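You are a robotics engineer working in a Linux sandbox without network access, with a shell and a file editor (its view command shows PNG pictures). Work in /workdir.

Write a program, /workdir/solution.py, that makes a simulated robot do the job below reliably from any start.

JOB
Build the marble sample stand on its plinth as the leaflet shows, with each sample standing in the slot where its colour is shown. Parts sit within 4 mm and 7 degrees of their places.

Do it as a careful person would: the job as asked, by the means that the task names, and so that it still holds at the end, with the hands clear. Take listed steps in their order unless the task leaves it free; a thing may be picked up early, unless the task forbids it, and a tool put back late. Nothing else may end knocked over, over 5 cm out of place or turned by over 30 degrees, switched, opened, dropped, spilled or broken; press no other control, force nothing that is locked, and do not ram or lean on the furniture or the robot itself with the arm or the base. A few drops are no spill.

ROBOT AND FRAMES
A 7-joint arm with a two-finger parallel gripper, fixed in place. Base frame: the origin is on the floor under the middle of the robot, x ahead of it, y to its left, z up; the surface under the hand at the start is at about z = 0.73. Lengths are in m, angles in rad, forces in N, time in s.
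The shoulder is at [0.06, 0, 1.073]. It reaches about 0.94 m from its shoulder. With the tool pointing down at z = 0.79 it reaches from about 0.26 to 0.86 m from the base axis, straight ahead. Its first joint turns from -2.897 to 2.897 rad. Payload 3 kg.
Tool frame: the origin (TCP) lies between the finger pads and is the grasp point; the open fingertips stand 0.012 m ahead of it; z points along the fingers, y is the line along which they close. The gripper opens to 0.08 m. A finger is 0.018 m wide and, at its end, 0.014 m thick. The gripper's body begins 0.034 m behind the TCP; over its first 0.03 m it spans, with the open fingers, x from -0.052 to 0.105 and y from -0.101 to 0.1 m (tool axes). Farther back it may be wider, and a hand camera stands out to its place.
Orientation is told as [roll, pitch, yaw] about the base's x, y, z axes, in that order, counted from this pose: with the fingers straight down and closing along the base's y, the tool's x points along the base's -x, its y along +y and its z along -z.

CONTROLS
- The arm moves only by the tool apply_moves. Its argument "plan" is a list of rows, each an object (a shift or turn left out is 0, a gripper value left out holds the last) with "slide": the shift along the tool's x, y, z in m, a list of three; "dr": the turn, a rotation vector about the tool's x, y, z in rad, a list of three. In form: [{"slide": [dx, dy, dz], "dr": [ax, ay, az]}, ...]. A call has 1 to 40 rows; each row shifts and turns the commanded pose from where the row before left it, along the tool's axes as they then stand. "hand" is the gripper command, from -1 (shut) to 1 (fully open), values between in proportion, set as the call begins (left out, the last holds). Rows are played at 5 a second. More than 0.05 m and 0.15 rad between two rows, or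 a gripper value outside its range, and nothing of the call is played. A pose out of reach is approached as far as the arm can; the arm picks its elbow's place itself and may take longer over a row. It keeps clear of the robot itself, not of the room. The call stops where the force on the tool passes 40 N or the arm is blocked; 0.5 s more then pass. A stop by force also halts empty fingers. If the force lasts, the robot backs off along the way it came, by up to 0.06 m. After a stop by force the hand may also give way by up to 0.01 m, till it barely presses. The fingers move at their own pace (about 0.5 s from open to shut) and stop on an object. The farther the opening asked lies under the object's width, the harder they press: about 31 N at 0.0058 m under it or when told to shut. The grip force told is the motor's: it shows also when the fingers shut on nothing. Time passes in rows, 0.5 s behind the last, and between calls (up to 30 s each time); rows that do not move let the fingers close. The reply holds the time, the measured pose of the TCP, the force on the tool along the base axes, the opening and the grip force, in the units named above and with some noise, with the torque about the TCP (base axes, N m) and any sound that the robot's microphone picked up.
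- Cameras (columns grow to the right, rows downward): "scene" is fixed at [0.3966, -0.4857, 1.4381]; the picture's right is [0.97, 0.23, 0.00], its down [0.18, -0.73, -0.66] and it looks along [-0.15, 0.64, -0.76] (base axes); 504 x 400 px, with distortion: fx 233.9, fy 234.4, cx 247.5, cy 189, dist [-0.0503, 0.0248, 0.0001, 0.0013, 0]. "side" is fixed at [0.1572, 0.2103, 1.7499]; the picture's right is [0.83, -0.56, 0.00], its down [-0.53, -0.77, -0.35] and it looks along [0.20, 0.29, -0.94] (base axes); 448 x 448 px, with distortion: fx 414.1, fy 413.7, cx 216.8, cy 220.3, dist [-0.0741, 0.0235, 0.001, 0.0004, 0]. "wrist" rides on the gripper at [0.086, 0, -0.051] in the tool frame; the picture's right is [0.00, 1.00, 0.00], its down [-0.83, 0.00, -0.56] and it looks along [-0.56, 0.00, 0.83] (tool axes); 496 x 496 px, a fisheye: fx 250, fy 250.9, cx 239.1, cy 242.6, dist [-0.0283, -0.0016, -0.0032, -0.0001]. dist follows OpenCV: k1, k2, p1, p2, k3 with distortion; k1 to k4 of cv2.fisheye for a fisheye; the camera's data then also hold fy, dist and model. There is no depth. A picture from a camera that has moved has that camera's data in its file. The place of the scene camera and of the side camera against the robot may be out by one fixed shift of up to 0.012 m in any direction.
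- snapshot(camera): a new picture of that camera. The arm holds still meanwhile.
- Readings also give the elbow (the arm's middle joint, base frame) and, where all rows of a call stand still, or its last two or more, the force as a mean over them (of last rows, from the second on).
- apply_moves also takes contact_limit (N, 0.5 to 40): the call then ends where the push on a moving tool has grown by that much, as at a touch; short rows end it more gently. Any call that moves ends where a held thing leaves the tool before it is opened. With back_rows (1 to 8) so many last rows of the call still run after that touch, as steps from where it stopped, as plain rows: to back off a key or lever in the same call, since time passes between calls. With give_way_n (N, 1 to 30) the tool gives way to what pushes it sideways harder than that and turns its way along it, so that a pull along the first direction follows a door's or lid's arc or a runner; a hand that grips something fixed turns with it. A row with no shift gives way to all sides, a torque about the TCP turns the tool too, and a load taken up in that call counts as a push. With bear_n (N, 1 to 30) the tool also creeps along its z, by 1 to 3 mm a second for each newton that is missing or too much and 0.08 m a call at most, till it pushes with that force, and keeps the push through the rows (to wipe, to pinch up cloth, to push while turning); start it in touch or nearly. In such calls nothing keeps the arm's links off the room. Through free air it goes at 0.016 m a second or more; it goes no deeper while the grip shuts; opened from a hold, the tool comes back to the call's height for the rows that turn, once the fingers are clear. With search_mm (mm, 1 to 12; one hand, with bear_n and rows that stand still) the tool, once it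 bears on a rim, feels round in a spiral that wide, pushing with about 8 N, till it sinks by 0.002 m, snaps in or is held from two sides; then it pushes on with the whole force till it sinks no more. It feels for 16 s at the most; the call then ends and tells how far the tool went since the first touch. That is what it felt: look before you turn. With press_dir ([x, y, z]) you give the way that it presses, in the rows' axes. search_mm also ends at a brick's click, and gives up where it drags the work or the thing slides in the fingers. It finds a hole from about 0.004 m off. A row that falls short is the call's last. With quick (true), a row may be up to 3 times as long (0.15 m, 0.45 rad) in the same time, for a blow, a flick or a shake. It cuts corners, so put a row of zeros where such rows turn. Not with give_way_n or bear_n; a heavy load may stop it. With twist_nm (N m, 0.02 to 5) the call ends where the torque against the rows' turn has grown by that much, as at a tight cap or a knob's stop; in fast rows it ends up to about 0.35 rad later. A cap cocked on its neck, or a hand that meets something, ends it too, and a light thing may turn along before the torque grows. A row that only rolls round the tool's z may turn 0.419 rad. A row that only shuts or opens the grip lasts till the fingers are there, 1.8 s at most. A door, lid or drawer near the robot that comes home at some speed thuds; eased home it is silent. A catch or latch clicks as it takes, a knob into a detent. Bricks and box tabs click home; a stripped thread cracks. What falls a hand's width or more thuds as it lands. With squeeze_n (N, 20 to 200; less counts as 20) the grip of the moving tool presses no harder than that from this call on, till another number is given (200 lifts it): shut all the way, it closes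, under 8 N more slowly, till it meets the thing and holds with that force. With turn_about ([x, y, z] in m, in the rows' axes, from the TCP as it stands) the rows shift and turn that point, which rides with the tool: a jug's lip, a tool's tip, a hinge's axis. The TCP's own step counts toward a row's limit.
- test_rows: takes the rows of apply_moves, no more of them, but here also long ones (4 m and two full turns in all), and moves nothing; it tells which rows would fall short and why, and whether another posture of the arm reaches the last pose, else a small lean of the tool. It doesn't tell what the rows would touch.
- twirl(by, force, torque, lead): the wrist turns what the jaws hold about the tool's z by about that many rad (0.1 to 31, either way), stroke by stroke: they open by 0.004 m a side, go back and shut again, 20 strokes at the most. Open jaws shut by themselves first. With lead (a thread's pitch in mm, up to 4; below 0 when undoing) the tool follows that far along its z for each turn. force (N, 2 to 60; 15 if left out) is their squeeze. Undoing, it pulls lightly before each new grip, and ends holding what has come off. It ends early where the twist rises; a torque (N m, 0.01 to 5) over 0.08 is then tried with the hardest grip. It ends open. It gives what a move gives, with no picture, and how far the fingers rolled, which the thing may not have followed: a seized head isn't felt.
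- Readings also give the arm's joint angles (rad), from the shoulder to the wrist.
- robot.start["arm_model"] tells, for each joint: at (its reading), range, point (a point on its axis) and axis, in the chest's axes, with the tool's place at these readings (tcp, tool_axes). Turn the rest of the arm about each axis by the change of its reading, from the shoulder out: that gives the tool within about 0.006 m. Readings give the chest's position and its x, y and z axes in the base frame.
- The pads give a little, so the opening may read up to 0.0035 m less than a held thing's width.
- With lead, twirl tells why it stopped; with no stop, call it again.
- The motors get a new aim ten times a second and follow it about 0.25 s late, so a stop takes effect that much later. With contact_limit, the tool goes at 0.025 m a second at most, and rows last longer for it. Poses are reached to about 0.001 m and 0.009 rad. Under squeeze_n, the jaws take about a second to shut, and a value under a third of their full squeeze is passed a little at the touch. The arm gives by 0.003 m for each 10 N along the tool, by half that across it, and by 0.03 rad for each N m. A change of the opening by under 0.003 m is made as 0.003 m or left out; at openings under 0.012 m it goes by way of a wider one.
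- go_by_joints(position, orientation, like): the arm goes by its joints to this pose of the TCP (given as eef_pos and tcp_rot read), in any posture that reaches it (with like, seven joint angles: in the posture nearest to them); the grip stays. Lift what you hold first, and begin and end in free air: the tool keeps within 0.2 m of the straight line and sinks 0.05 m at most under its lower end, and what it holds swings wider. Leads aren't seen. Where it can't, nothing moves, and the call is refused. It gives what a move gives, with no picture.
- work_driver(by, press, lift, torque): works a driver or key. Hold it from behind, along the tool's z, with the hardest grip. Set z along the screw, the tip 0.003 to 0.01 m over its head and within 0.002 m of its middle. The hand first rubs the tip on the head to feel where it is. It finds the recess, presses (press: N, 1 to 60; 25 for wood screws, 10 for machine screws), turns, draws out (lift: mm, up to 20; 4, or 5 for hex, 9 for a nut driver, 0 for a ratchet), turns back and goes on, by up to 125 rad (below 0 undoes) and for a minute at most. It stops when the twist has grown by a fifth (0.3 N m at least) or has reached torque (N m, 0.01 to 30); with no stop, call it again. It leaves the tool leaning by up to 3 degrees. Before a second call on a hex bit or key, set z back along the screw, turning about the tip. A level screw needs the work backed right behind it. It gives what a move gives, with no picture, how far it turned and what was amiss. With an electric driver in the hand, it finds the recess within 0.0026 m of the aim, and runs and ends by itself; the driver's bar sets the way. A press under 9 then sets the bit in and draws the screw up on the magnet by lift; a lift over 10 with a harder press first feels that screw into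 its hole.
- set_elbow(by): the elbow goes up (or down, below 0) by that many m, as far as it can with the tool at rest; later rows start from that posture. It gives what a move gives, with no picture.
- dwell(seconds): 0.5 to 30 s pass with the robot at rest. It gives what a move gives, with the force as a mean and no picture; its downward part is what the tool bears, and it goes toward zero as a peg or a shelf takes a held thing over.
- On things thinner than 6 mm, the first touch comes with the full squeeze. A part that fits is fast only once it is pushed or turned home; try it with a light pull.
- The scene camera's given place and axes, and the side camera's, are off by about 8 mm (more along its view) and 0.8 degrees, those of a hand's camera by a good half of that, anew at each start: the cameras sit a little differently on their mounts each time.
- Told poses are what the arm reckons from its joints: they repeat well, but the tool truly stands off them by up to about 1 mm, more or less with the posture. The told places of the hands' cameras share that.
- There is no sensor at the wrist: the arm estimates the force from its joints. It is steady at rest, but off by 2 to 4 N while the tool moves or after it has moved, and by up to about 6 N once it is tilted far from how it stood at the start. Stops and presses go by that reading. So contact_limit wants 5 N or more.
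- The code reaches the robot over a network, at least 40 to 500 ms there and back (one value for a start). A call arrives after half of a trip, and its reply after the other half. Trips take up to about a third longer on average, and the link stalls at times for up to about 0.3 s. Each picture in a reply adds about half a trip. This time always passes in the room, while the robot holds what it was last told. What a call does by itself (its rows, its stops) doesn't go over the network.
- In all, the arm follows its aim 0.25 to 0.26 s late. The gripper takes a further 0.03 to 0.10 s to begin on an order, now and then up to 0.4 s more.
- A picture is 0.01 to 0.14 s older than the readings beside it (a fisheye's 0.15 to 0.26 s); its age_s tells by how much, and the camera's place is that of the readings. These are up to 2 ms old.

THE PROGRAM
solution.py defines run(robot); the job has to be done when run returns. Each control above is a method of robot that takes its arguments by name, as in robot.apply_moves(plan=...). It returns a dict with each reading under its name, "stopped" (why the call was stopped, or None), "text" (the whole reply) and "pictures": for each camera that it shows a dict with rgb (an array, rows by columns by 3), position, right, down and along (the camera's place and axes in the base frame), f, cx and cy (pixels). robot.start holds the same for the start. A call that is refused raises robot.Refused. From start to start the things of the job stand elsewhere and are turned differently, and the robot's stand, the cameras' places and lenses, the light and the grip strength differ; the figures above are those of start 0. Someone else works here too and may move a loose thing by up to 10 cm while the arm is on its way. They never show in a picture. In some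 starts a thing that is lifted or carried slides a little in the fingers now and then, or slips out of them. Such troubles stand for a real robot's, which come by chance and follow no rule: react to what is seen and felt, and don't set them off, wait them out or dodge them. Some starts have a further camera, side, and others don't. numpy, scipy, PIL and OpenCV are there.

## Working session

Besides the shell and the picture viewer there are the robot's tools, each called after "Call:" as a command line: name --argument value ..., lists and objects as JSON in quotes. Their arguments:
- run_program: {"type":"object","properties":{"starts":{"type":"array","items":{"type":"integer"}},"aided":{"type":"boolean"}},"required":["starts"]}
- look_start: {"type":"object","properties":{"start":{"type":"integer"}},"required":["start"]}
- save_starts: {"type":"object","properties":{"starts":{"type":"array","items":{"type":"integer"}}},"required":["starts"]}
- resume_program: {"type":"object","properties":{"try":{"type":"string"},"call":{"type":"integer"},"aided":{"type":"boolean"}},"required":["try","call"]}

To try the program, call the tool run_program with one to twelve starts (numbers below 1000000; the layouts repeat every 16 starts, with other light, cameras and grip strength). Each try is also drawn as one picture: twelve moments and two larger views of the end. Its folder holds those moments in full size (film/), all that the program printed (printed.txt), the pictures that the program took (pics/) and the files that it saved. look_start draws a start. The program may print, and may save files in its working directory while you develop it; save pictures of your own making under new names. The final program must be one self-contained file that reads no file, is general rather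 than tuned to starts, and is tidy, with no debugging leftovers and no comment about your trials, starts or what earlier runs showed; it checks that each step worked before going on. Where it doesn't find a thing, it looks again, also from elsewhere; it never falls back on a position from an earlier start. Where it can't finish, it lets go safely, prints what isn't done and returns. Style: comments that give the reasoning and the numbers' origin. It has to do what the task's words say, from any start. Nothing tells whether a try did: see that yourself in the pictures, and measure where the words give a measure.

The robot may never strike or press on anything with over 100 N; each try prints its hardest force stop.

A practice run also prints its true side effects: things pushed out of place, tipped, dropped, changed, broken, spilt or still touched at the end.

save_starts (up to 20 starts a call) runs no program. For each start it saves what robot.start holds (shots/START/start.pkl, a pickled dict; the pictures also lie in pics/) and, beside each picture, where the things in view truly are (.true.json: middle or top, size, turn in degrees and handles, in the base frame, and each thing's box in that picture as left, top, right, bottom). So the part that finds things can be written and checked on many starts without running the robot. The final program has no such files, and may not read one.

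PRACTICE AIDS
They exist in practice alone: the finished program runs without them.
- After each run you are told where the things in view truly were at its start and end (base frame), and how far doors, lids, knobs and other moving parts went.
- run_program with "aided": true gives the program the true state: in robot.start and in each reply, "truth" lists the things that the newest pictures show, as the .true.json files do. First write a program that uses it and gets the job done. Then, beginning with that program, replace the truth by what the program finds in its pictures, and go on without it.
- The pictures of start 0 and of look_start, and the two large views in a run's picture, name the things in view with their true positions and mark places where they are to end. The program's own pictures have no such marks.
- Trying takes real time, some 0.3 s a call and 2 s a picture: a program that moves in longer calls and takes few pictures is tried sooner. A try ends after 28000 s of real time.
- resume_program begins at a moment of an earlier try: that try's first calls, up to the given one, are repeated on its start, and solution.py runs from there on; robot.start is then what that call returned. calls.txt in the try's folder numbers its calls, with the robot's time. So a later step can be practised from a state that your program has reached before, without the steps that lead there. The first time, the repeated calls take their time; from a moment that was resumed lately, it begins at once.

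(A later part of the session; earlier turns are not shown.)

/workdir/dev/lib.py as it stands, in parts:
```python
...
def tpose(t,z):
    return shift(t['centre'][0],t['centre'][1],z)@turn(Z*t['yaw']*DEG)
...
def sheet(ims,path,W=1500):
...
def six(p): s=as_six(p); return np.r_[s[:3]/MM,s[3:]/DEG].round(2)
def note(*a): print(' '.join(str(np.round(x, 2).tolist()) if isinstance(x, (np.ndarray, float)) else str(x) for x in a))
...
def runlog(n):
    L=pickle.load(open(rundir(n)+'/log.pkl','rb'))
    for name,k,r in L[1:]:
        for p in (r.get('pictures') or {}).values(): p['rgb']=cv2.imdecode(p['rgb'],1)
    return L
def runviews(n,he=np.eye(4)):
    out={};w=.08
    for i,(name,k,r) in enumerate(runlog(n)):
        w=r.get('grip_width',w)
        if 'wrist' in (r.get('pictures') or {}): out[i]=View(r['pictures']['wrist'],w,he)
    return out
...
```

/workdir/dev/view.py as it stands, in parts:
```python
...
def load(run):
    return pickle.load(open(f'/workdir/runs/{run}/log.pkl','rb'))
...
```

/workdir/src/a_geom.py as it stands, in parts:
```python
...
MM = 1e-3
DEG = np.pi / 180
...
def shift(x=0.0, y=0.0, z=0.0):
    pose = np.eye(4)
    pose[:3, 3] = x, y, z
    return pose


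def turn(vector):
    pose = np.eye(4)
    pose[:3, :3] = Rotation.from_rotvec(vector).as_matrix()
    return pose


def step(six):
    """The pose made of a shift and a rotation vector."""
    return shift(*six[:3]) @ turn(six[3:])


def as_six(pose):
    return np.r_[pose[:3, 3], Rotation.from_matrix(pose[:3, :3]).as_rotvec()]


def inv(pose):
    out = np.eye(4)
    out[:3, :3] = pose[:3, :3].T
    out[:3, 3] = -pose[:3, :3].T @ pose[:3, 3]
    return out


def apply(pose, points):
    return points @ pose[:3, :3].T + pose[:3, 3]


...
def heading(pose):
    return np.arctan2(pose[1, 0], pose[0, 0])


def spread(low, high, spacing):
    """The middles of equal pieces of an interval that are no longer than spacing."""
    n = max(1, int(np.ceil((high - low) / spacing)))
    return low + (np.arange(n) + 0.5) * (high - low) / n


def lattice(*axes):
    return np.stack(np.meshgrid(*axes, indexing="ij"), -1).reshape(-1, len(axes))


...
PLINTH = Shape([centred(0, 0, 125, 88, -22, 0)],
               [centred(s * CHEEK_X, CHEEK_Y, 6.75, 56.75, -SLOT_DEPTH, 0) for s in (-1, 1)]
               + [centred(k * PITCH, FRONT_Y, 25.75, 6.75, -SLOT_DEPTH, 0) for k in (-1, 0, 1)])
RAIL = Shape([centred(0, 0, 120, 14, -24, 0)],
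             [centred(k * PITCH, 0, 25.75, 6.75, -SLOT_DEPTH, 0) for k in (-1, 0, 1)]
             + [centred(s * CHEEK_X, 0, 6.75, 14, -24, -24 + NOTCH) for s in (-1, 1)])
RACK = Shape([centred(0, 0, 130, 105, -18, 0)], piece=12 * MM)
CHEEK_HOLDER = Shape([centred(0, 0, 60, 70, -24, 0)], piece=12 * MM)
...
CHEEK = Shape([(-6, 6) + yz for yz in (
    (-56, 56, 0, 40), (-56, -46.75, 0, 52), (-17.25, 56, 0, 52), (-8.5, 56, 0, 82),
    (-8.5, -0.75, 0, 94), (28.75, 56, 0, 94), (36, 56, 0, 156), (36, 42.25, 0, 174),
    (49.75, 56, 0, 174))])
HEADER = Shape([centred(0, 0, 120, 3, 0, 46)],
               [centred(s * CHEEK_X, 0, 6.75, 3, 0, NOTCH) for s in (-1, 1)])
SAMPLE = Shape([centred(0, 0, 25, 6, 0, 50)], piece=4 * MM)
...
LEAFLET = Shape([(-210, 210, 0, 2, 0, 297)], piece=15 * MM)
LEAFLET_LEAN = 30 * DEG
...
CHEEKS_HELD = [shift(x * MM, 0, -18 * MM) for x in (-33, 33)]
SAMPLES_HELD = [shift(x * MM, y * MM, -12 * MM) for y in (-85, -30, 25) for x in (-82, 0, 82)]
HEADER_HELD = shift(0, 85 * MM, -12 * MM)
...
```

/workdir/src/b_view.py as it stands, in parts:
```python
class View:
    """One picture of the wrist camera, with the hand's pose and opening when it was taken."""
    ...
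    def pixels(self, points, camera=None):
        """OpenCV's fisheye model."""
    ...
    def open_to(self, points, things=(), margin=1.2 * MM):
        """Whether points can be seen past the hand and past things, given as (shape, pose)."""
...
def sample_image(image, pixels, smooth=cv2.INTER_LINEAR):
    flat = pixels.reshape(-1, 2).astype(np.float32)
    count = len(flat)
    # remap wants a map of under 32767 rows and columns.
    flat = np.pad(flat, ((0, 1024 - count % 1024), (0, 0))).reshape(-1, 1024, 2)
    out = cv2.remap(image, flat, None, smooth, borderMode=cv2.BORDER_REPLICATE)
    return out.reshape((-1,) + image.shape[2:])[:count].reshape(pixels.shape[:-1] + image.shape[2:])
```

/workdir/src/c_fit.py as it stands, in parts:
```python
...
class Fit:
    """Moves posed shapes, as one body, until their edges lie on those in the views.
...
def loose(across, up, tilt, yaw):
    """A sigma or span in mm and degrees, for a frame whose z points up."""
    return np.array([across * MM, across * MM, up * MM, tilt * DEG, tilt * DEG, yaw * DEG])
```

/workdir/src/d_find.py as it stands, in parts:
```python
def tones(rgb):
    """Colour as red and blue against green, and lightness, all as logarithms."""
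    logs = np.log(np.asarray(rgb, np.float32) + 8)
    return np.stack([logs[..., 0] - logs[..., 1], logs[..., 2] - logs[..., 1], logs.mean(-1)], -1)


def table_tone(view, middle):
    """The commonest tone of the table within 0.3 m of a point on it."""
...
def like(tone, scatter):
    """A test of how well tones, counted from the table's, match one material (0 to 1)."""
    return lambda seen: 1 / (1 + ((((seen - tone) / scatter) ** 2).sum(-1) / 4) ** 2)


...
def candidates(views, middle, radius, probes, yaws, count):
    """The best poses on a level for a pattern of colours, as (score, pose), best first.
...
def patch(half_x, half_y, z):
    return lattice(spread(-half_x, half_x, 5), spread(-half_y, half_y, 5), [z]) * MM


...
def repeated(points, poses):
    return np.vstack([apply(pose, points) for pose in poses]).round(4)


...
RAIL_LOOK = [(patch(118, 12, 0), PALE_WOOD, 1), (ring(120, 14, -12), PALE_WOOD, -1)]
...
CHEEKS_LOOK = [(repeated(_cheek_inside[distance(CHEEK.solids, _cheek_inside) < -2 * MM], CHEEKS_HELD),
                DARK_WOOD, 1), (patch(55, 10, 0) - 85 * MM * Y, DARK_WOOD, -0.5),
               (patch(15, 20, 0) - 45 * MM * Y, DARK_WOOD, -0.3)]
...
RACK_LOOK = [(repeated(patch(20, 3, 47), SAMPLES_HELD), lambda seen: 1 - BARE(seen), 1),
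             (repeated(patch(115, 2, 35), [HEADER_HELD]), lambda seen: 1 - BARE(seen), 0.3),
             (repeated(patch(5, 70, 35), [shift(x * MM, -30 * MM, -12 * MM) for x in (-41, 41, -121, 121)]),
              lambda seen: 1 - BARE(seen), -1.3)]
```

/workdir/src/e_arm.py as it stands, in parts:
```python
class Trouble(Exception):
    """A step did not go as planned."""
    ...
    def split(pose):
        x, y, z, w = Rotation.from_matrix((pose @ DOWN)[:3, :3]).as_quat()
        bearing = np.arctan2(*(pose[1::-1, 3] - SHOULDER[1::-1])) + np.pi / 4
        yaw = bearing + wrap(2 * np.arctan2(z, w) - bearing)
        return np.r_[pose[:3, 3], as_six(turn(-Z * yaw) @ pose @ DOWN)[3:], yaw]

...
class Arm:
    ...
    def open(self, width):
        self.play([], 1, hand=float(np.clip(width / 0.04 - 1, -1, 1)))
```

View /tmp/a.png

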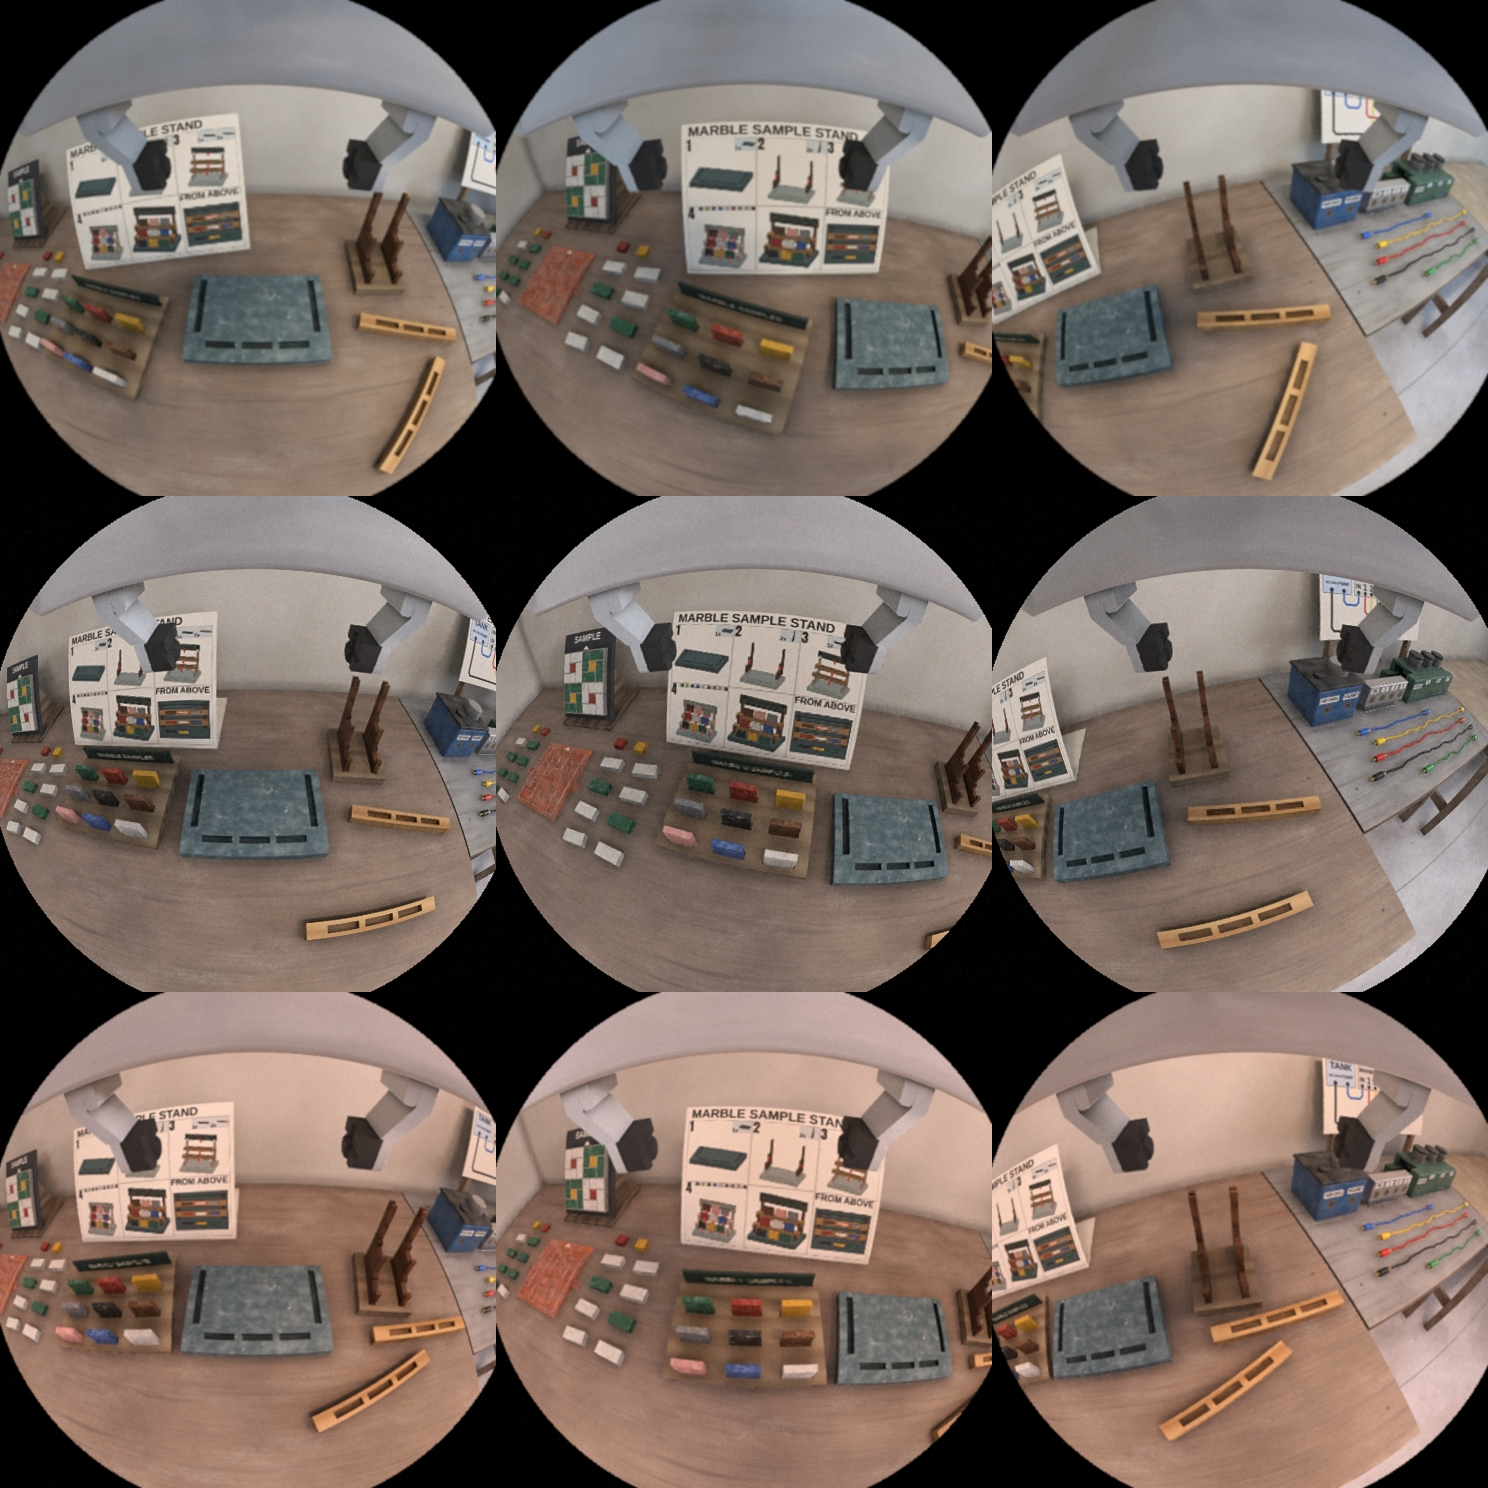

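```bash
cd /workdir; cat >> src/d_find.py <<'E'
PAPER = like((-0.07, 0.03, 0.5), (0.06, 0.07, 0.22))
SHEET = turn(-X * LEAFLET_LEAN)
# The leaflet's blank margins and the blank band under its upper pictures, with no paper in front.
LEAFLET_LOOK = [(repeated(lattice(spread(-205, 205, 8), [0], [8, 152]) * MM, [SHEET]), PAPER, 0.6),
                (repeated(lattice([-203, 203], [0], [40, 80, 120]) * MM, [SHEET]), PAPER, 0.4),
                (repeated(lattice([-222, 222], [0], [8, 40]) * MM, [SHEET]), PAPER, -0.3),
                (patch(200, 5, 0) - 14 * MM * Y, PAPER, -0.7)]


def level(pose):
    """The same pose with its z axis upright."""
    return shift(*pose[:3, 3]) @ turn(Z * heading(pose))


def placed(body, pose):
    """A body, a list of (shape, pose in the body's frame), put at a pose."""
    return [(shape, pose @ inner) for shape, inner in body]


def confirmed(views, body, guesses, others=(), across=15, yaw=7):
    """Fits a body at each guessed pose and gives the fits, the one with most edges found first."""
    fits = []
    for score, pose in guesses:
        # Far views blur and near ones differ by the mount's error, so the two nearest are used.
        near = [v for v in views if v.open_to(apply(pose, patch(60, 60, 0))).mean() > 0.6]
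        near = sorted(near, key=lambda v: np.linalg.norm(v.camera[:3, 3] - pose[:3, 3]))[:2]
        if near:
            fit = Fit(near, placed(body, pose), pose, loose(20, 2, 0.01, 10), others,
                      loose(across, 0, 0, yaw))
            fit.merit = fit.support + 0.3 * score
            fits.append(fit)
    return sorted(fits, key=lambda fit: -fit.merit)


def calibrate(views, plinth):
    """Finds how the camera really sits on the hand: then all views agree where the plinth is."""
    seen = []
    for view in views:
        fit = Fit([view], [(PLINTH, plinth)], plinth, loose(10, 10, 1.5, 3), span=loose(12, 0, 0, 2))
        fit = Fit([view], [(PLINTH, fit.pose)], fit.pose, loose(10, 10, 1.5, 3))
        if fit.support > 0.6 and fit.count > 60:
            seen.append((view.told, inv(view.camera) @ fit.pose))
    if len(seen) < 4:
        raise Trouble("the plinth shows in too few pictures")

    def poses(x):
        return step(x[:6]), level(plinth) @ step(np.r_[x[6:9], 0, 0, x[9]])

    def misfit(x):
        # Told poses are good to about 0.5 mm and 0.2 degrees, and the mount to 5 mm and 0.5.
        error, where = poses(x)
        rows = [as_six(inv(where) @ told @ error @ local) / loose(0.5, 0.5, 0.25, 0.12)
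                for told, local in seen]
        return np.r_[np.ravel(rows), x[:6] / loose(5, 5, 0.5, 0.5)]

    best = least_squares(misfit, np.zeros(10), x_scale=1e-3, loss="soft_l1")
    note("calib", len(seen), six(poses(best.x)[0]), poses(best.x)[1][:3, 3] * 1000, np.sqrt(np.mean(best.fun ** 2)))
    return poses(best.x)
E
cat > /tmp/t3.py <<'E'
exec(open('/workdir/dev/lib.py').read())
import time
FULL_RACK=[(RACK,np.eye(4)),(HEADER,HEADER_HELD)]+[(SAMPLE,p) for p in SAMPLES_HELD]
HOLD=[(CHEEK_HOLDER,np.eye(4))]+[(CHEEK,p) for p in CHEEKS_HELD]
def fmt(fs): return [(round(float(f.merit-f.support)/.3,2),round(float(f.support),2),(f.pose[:3,3]*1000).round().astype(int).tolist(),round(heading(f.pose)/DEG)) for f in fs]
for n in ('7_16','7_19','7_31','7_24'):
    L=runlog(n);T={(t['name'],tuple(t['centre'])):t for r in L for t in r[2].get('truth',[])}.values()
    print(n,[(t['name'],t['centre'][:2],t['yaw']) for t in T if t['name'] in('stand plinth','leaflet','cheek holder','sample holder','slotted rail')])
    V=list(runviews(n).values()); P=tpose([t for t in T if t['name']=='stand plinth'][0],.752)@shift(.004,-.003,.002)
    he,P=calibrate(V,P)
    V=list(runviews(n,he).values())[1:4]; mid=P[:3,3]-.022*Z
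    for v in V: v.table=table_tone(v,mid)
    for nm,look,body,z,yaws in(('rail',RAIL_LOOK,[(RAIL,np.eye(4))],.024,np.arange(0,180,4)),('cheeks',CHEEKS_LOOK,HOLD,.024,np.arange(-60,61,6)+heading(P)/DEG),('rack',RACK_LOOK,FULL_RACK,.018,np.arange(-60,61,5)+heading(P)/DEG),('leaf',LEAFLET_LOOK,[(LEAFLET,SHEET)],.003,np.arange(-60,61,3)+heading(P)/DEG)):
        t=time.time()
        c=candidates(V,mid+z*Z,.6,look,yaws*DEG,4);t1=time.time()-t
        print('  ',nm,fmt(confirmed(V,body,c)),round(t1,1),round(time.time()-t,1))
E
python /tmp/t3.py
```

```text
7_16 [('slotted rail', [0.465, 0.214], -176.0), ('slotted rail', [0.603, 0.313], -61.0), ('stand plinth', [0.423, 0.564], -45.0), ('sample holder', [0.165, 0.752], -54.0), ('leaflet', [0.421, 0.901], -35.0), ('cheek holder', [0.69, 0.46], -49.0)]
calib 9 [1.09, 4.54, -4.4, 0.3, -0.27, 0.28] [423.08, 564.02, 752.54] 0.72
   rail [(0.64, 0.84, [602, 312, 755], 119), (0.66, 0.78, [465, 213, 755], 4), (0.56, 0.63, [432, 211, 755], 4), (0.51, 0.59, [497, 216, 755], 4)] 0.8 0.9
   cheeks [(0.83, 0.67, [690, 459, 755], -48), (0.53, 0.42, [703, 470, 755], -48), (0.62, 0.39, [677, 448, 756], -48), (0.44, 0.33, [734, 410, 754], -48)] 1.6 1.8
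   rack [(1.04, 0.62, [165, 751, 749], -54), (0.84, 0.42, [117, 817, 749], -54), (0.77, 0.44, [210, 784, 748], -54), (0.7, 0.36, [254, 817, 748], -54)] 0.7 1.2
   leaf [(0.61, 0.8, [366, 822, 734], -35), (0.49, 0.38, [485, 739, 733], -36), (0.46, 0.26, [354, 1005, 734], -46), (0.47, 0.26, [340, 1014, 735], -53)] 2.5 2.5
7_19 [('slotted rail', [0.513, 0.164], 134.0), ('slotted rail', [0.709, 0.221], -59.0), ('stand plinth', [0.529, 0.458], -45.0), ('sample holder', [0.342, 0.688], -48.0), ('leaflet', [0.511, 0.851], -47.0), ('cheek holder', [0.782, 0.393], -52.0)]
calib 9 [3.73, -3.22, -6.89, 0.08, -0.16, -0.06] [529.79, 457.14, 751.6] 0.66
   rail [(0.63, 0.95, [513, 163, 754], 134), (0.58, 0.87, [710, 219, 754], 121), (0.53, 0.72, [492, 185, 753], 134), (0.47, 0.71, [536, 140, 753], 134)] 0.8 0.9
   cheeks [(0.77, 0.74, [783, 392, 754], -51), (0.51, 0.5, [797, 403, 754], -51), (0.6, 0.38, [760, 374, 754], -51), (0.4, 0.3, [742, 370, 750], -64)] 1.6 1.8
   rack [(1.04, 0.66, [342, 686, 747], -48), (0.9, 0.47, [383, 723, 747], -48), (0.7, 0.45, [287, 746, 747], -48), (0.76, 0.43, [301, 649, 747], -48)] 0.7 1.2
   leaf [(0.8, 0.83, [442, 784, 733], -47), (0.55, 0.42, [414, 768, 734], -57), (0.56, 0.41, [524, 699, 732], -47), (0.56, 0.33, [872, 671, 734], -45)] 2.5 2.5
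7_31 [('slotted rail', [0.6, 0.284], -48.0), ('slotted rail', [0.444, 0.306], 155.0), ('stand plinth', [0.423, 0.564], -45.0), ('cheek holder', [0.634, 0.414], -54.0), ('sample holder', [0.219, 0.763], -37.0)]
calib 9 [-0.9, 0.99, 3.47, 0.21, -0.29, 0.32] [423.48, 564.66, 752.39] 0.7
   rail [(0.7, 0.88, [601, 284, 754], 132), (0.61, 0.84, [444, 306, 754], 155), (0.52, 0.69, [623, 260, 754], 132), (0.53, 0.6, [573, 316, 754], 132)] 0.8 0.9
   cheeks [(0.74, 0.72, [635, 414, 755], -54), (0.55, 0.46, [645, 422, 755], -54), (0.52, 0.34, [611, 396, 753], -55), (0.41, 0.35, [597, 468, 755], -54)] 1.6 1.8
   rack [(1.11, 0.61, [219, 764, 748], -37), (0.81, 0.45, [252, 808, 747], -37), (0.77, 0.4, [186, 720, 748], -37), (0.73, 0.39, [286, 851, 747], -37)] 0.7 1.2
   leaf [(0.74, 0.81, [364, 868, 734], -44), (0.53, 0.27, [857, 692, 733], -45), (0.54, 0.26, [905, 644, 733], -45), (0.55, 0.23, [975, 574, 733], -45)] 2.4 2.5
7_24 [('slotted rail', [0.62, 0.171], 141.0), ('slotted rail', [0.754, 0.202], -36.0), ('stand plinth', [0.6, 0.458], -45.0), ('sample holder', [0.349, 0.611], -48.0), ('cheek holder', [0.834, 0.355], -48.0), ('leaflet', [0.65, 0.765], -53.0)]
calib 9 [2.03, 1.83, 2.31, -0.25, 0.16, 0.1] [598.98, 457.57, 752.65] 0.51
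   rail [(0.68, 0.89, [620, 170, 754], 141), (0.62, 0.79, [754, 201, 754], 144), (0.54, 0.66, [640, 154, 753], 141), (0.53, 0.64, [591, 193, 754], 141)] 0.8 0.9
   cheeks [(0.84, 0.68, [833, 354, 755], -48), (0.68, 0.4, [822, 343, 754], -48), (0.48, 0.43, [845, 364, 754], -47), (0.48, 0.26, [780, 303, 750], -49)] 1.6 1.8
   rack [(1.1, 0.7, [348, 611, 749], -48), (0.76, 0.42, [307, 573, 748], -48), (0.74, 0.43, [404, 550, 749], -48), (0.7, 0.43, [389, 648, 748], -48)] 0.7 1.2
   leaf [(0.8, 0.78, [573, 706, 735], -53), (0.6, 0.45, [491, 817, 734], -53), (0.57, 0.25, [1101, 517, 733], -45), (0.57, 0.19, [1183, 434, 734], -45)] 2.4 2.5
```

```bash
cd /workdir; cat >> dev/lib.py <<'E'
def ortho(v,pose,ra,rb,res=.5,axes=(0,2),at=0,gridstep=0,gamma=1):
    A,B=np.meshgrid(np.arange(ra[0],ra[1],res),np.arange(rb[1],rb[0],-res))
    P=np.full(A.shape+(3,),float(at));P[...,axes[0]]=A;P[...,axes[1]]=B
    im=(((sample_image(v.rgb,v.pixels(apply(pose,P*MM)),cv2.INTER_CUBIC).clip(0,255)/255)**gamma)*255).astype(np.uint8).copy()
    if gridstep:
        for x in np.arange(np.ceil(ra[0]/gridstep)*gridstep,ra[1],gridstep):
            i=int(round((x-ra[0])/res));im[::5,min(i,im.shape[1]-1)]=(0,255,255);cv2.putText(im,'%d'%x,(i+1,10),0,.33,(255,0,255))
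        for y in np.arange(np.ceil(rb[0]/gridstep)*gridstep,rb[1],gridstep):
            i=int(round((rb[1]-y)/res));im[min(i,im.shape[0]-1),::5]=(0,255,255);cv2.putText(im,'%d'%y,(1,i-1),0,.33,(255,0,255))
    return im
E
cat > /tmp/t4.py <<'E'
exec(open('/workdir/dev/lib.py').read())
L=pickle.load(open('/workdir/runs/003_start9/log.pkl','rb'))
he=step(np.load('/workdir/dev/he9.npy'))
V=[View(r['pictures']['wrist'],.08,he) for t,r in L]
P=shift(.77,.28,.733)@turn(-Z*90*DEG)
f=Fit([V[15],V[16]],[(LEAFLET,P@SHEET)],P,loose(20,2,1,5),span=loose(15,0,0,5));print(six(f.pose),f.support)
ims=[ortho(V[i],f.pose@SHEET,(-215,215),(-5,150),.3,gridstep=20) for i in (15,16)]
V2=list(runviews('7_24',step(np.array([2.03, 1.83, 2.31, -0.25, 0.16, 0.1])*loose(1,1,1,1))).values())[2]
P=shift(.573,.706,.735)@turn(-Z*53*DEG)
f=Fit([V2],[(LEAFLET,P@SHEET)],P,loose(20,2,1,5),span=loose(15,0,0,5));print(six(f.pose),f.support)
ims.append(ortho(V2,f.pose@SHEET,(-215,215),(-5,150),.3,gridstep=20))
sheet(ims[1:],'/tmp/a.png')
E
python /tmp/t4.py
```

```text
[781.35 279.02 735.42   0.45  -0.01 -87.63] 0.8358115630608436
[573.1  706.93 734.66  -0.    -0.53 -53.28] 0.8530695576900856
```

View /tmp/a.png

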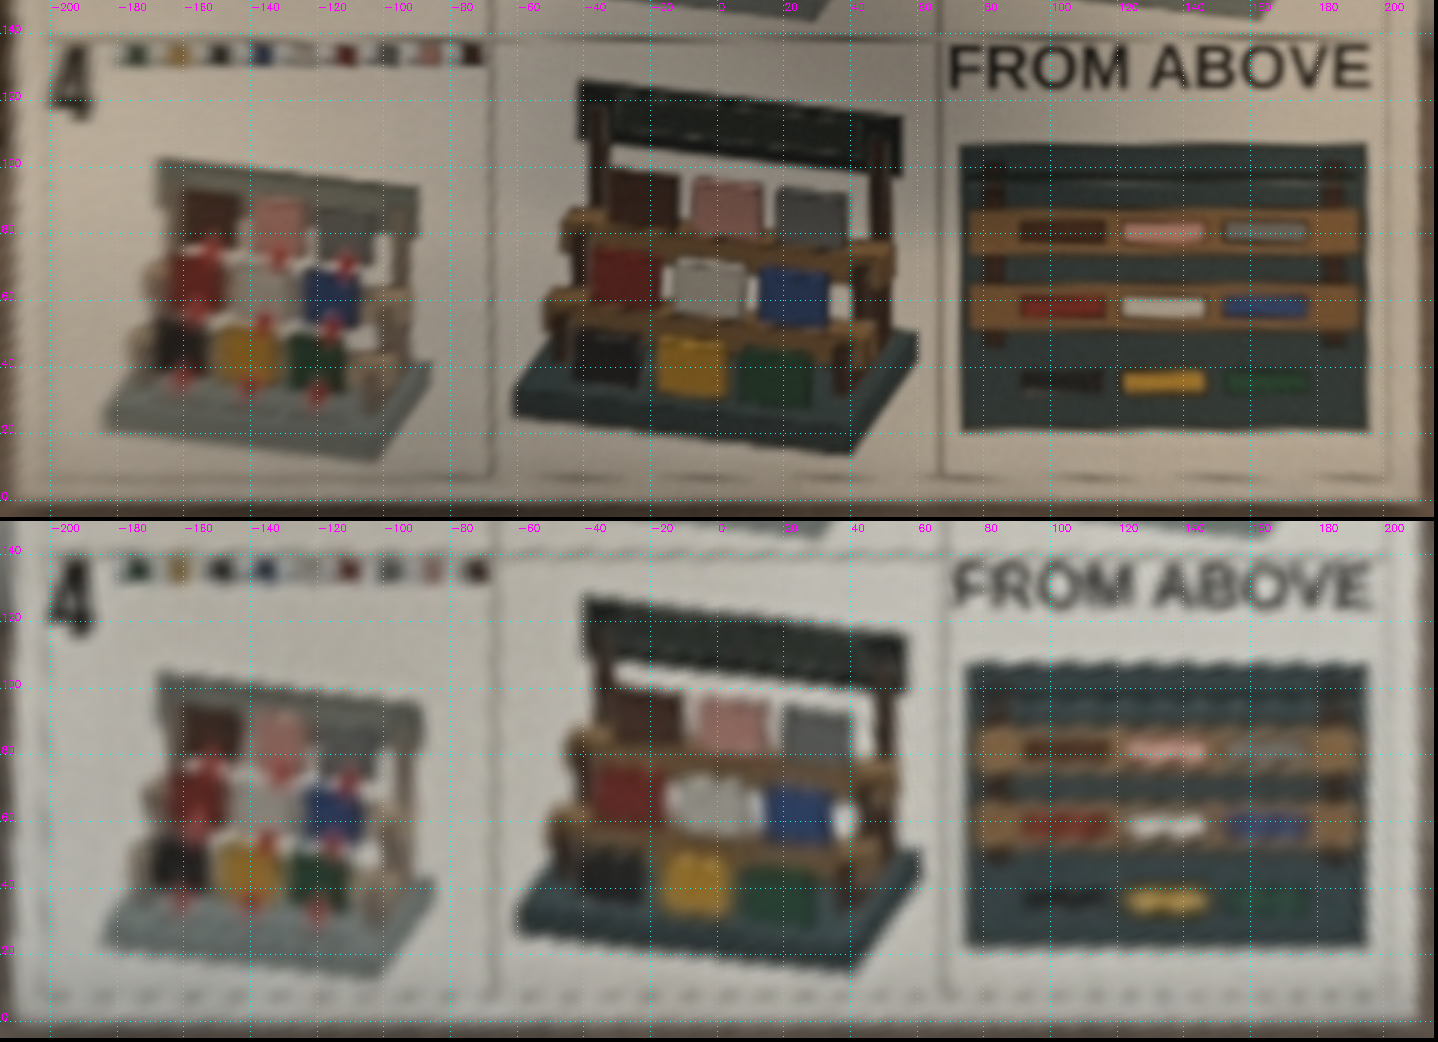

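```bash
cd /workdir; cat >> src/d_find.py <<'E'


# Where the leaflet's picture of the finished stand shows the samples' faces (mm across and up the
# sheet): front, middle and back row, each from left to right.
SHOWN = [(-32, 43), (-7, 40), (18, 37), (-27, 67), (-2, 64), (23, 62), (-22, 90), (3, 88), (29, 85)]


def colour_at(views, points, others=()):
    """The median tone of some points, from the nearest view that shows them, against the table."""
    for view in sorted(views, key=lambda v: np.linalg.norm(v.camera[:3, 3] - points[0])):
        seen = view.open_to(points, others)
        if seen.mean() > 0.7:
            return np.median(tones(sample_image(view.rgb, view.pixels(points[seen]))), 0) - view.table
    raise Trouble("a colour can't be seen")


def match_colours(shown, found):
    """Which of the found colours each shown one is, and by how much any swap would be worse."""
    # Print and stone are lit differently, so each set is counted from its own mean.
    shown, found = [(c - np.mean(c, 0)) * (1, 1, 0.6) for c in (shown, found)]
    cost = ((shown[:, None] - found) ** 2).sum(2)
    order = linear_sum_assignment(cost)[1]
    cost = cost[:, order]
    swap = cost + cost.T - cost.diagonal() - cost.diagonal()[:, None]
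    return order, swap[np.triu_indices(len(order), 1)].min()
E
cat > /tmp/t5.py <<'E'
exec(open('/workdir/dev/lib.py').read())
for n in ('7_16','7_19','7_31','7_24'):
    L=runlog(n);T={(t['name'],tuple(t['centre'])):t for r in L for t in r[2].get('truth',[])}.values()
    V=list(runviews(n).values()); P=tpose([t for t in T if t['name']=='stand plinth'][0],.752)
    he,P=calibrate(V,P)
    V=list(runviews(n,he).values())[1:4]; mid=P[:3,3]-.022*Z
    for v in V: v.table=table_tone(v,mid)
    lf=confirmed(V,[(LEAFLET,SHEET)],candidates(V,mid+.003*Z,.6,LEAFLET_LOOK,np.arange(-30,31,3)*DEG+heading(P),2))[0].pose
    shown=np.array([colour_at(V,apply(lf@SHEET,(lattice(spread(-6,6,2),[0],spread(-5,5,2))+(x,0,z))*MM)) for x,z in SHOWN])
    S=[t for t in T if 'marble' in t['name']]
    found=np.array([colour_at(V,apply(tpose(t,.736),patch(21,3,50))) for t in S])
    o,m=match_colours(shown,found);print([S[k]['name'].split()[0] for k in o],round(m,3))
print(np.c_[shown,found[o]])
E
python /tmp/t5.py
```

```text
calib 9 [1.09, 4.54, -4.4, 0.31, -0.27, 0.28] [423.08, 564.02, 752.54] 0.71
['black', 'yellow', 'green', 'red', 'white', 'blue', 'brown', 'pink', 'grey'] 0.142
calib 9 [3.73, -3.22, -6.89, 0.08, -0.16, -0.06] [529.79, 457.14, 751.6] 0.67
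['black', 'yellow', 'green', 'red', 'white', 'blue', 'brown', 'pink', 'grey'] 0.164
calib 9 [-0.9, 1.0, 3.47, 0.21, -0.29, 0.32] [423.48, 564.66, 752.39] 0.7
['black', 'yellow', 'green', 'red', 'white', 'blue', 'brown', 'pink', 'grey'] 0.152
calib 9 [2.03, 1.83, 2.3, -0.25, 0.16, 0.1] [598.98, 457.57, 752.65] 0.51
['black', 'yellow', 'green', 'red', 'white', 'blue', 'brown', 'pink', 'grey'] 0.143
[[-0.113  0.088 -0.872 -0.101  0.078 -0.66 ]
 [ 0.138 -0.682 -0.109  0.129 -0.67   0.076]
 [-0.491 -0.091 -0.601 -0.461 -0.076 -0.346]
 [ 0.583  0.001 -0.551  0.547 -0.037 -0.26 ]
 [-0.096  0.045  0.292 -0.101  0.067  0.519]
 [-0.387  0.472 -0.394 -0.323  0.443 -0.118]
 [ 0.163 -0.049 -0.66   0.145 -0.131 -0.298]
 [ 0.167  0.018  0.097  0.164  0.068  0.279]
 [-0.123  0.086 -0.157 -0.12   0.107  0.09 ]]
```

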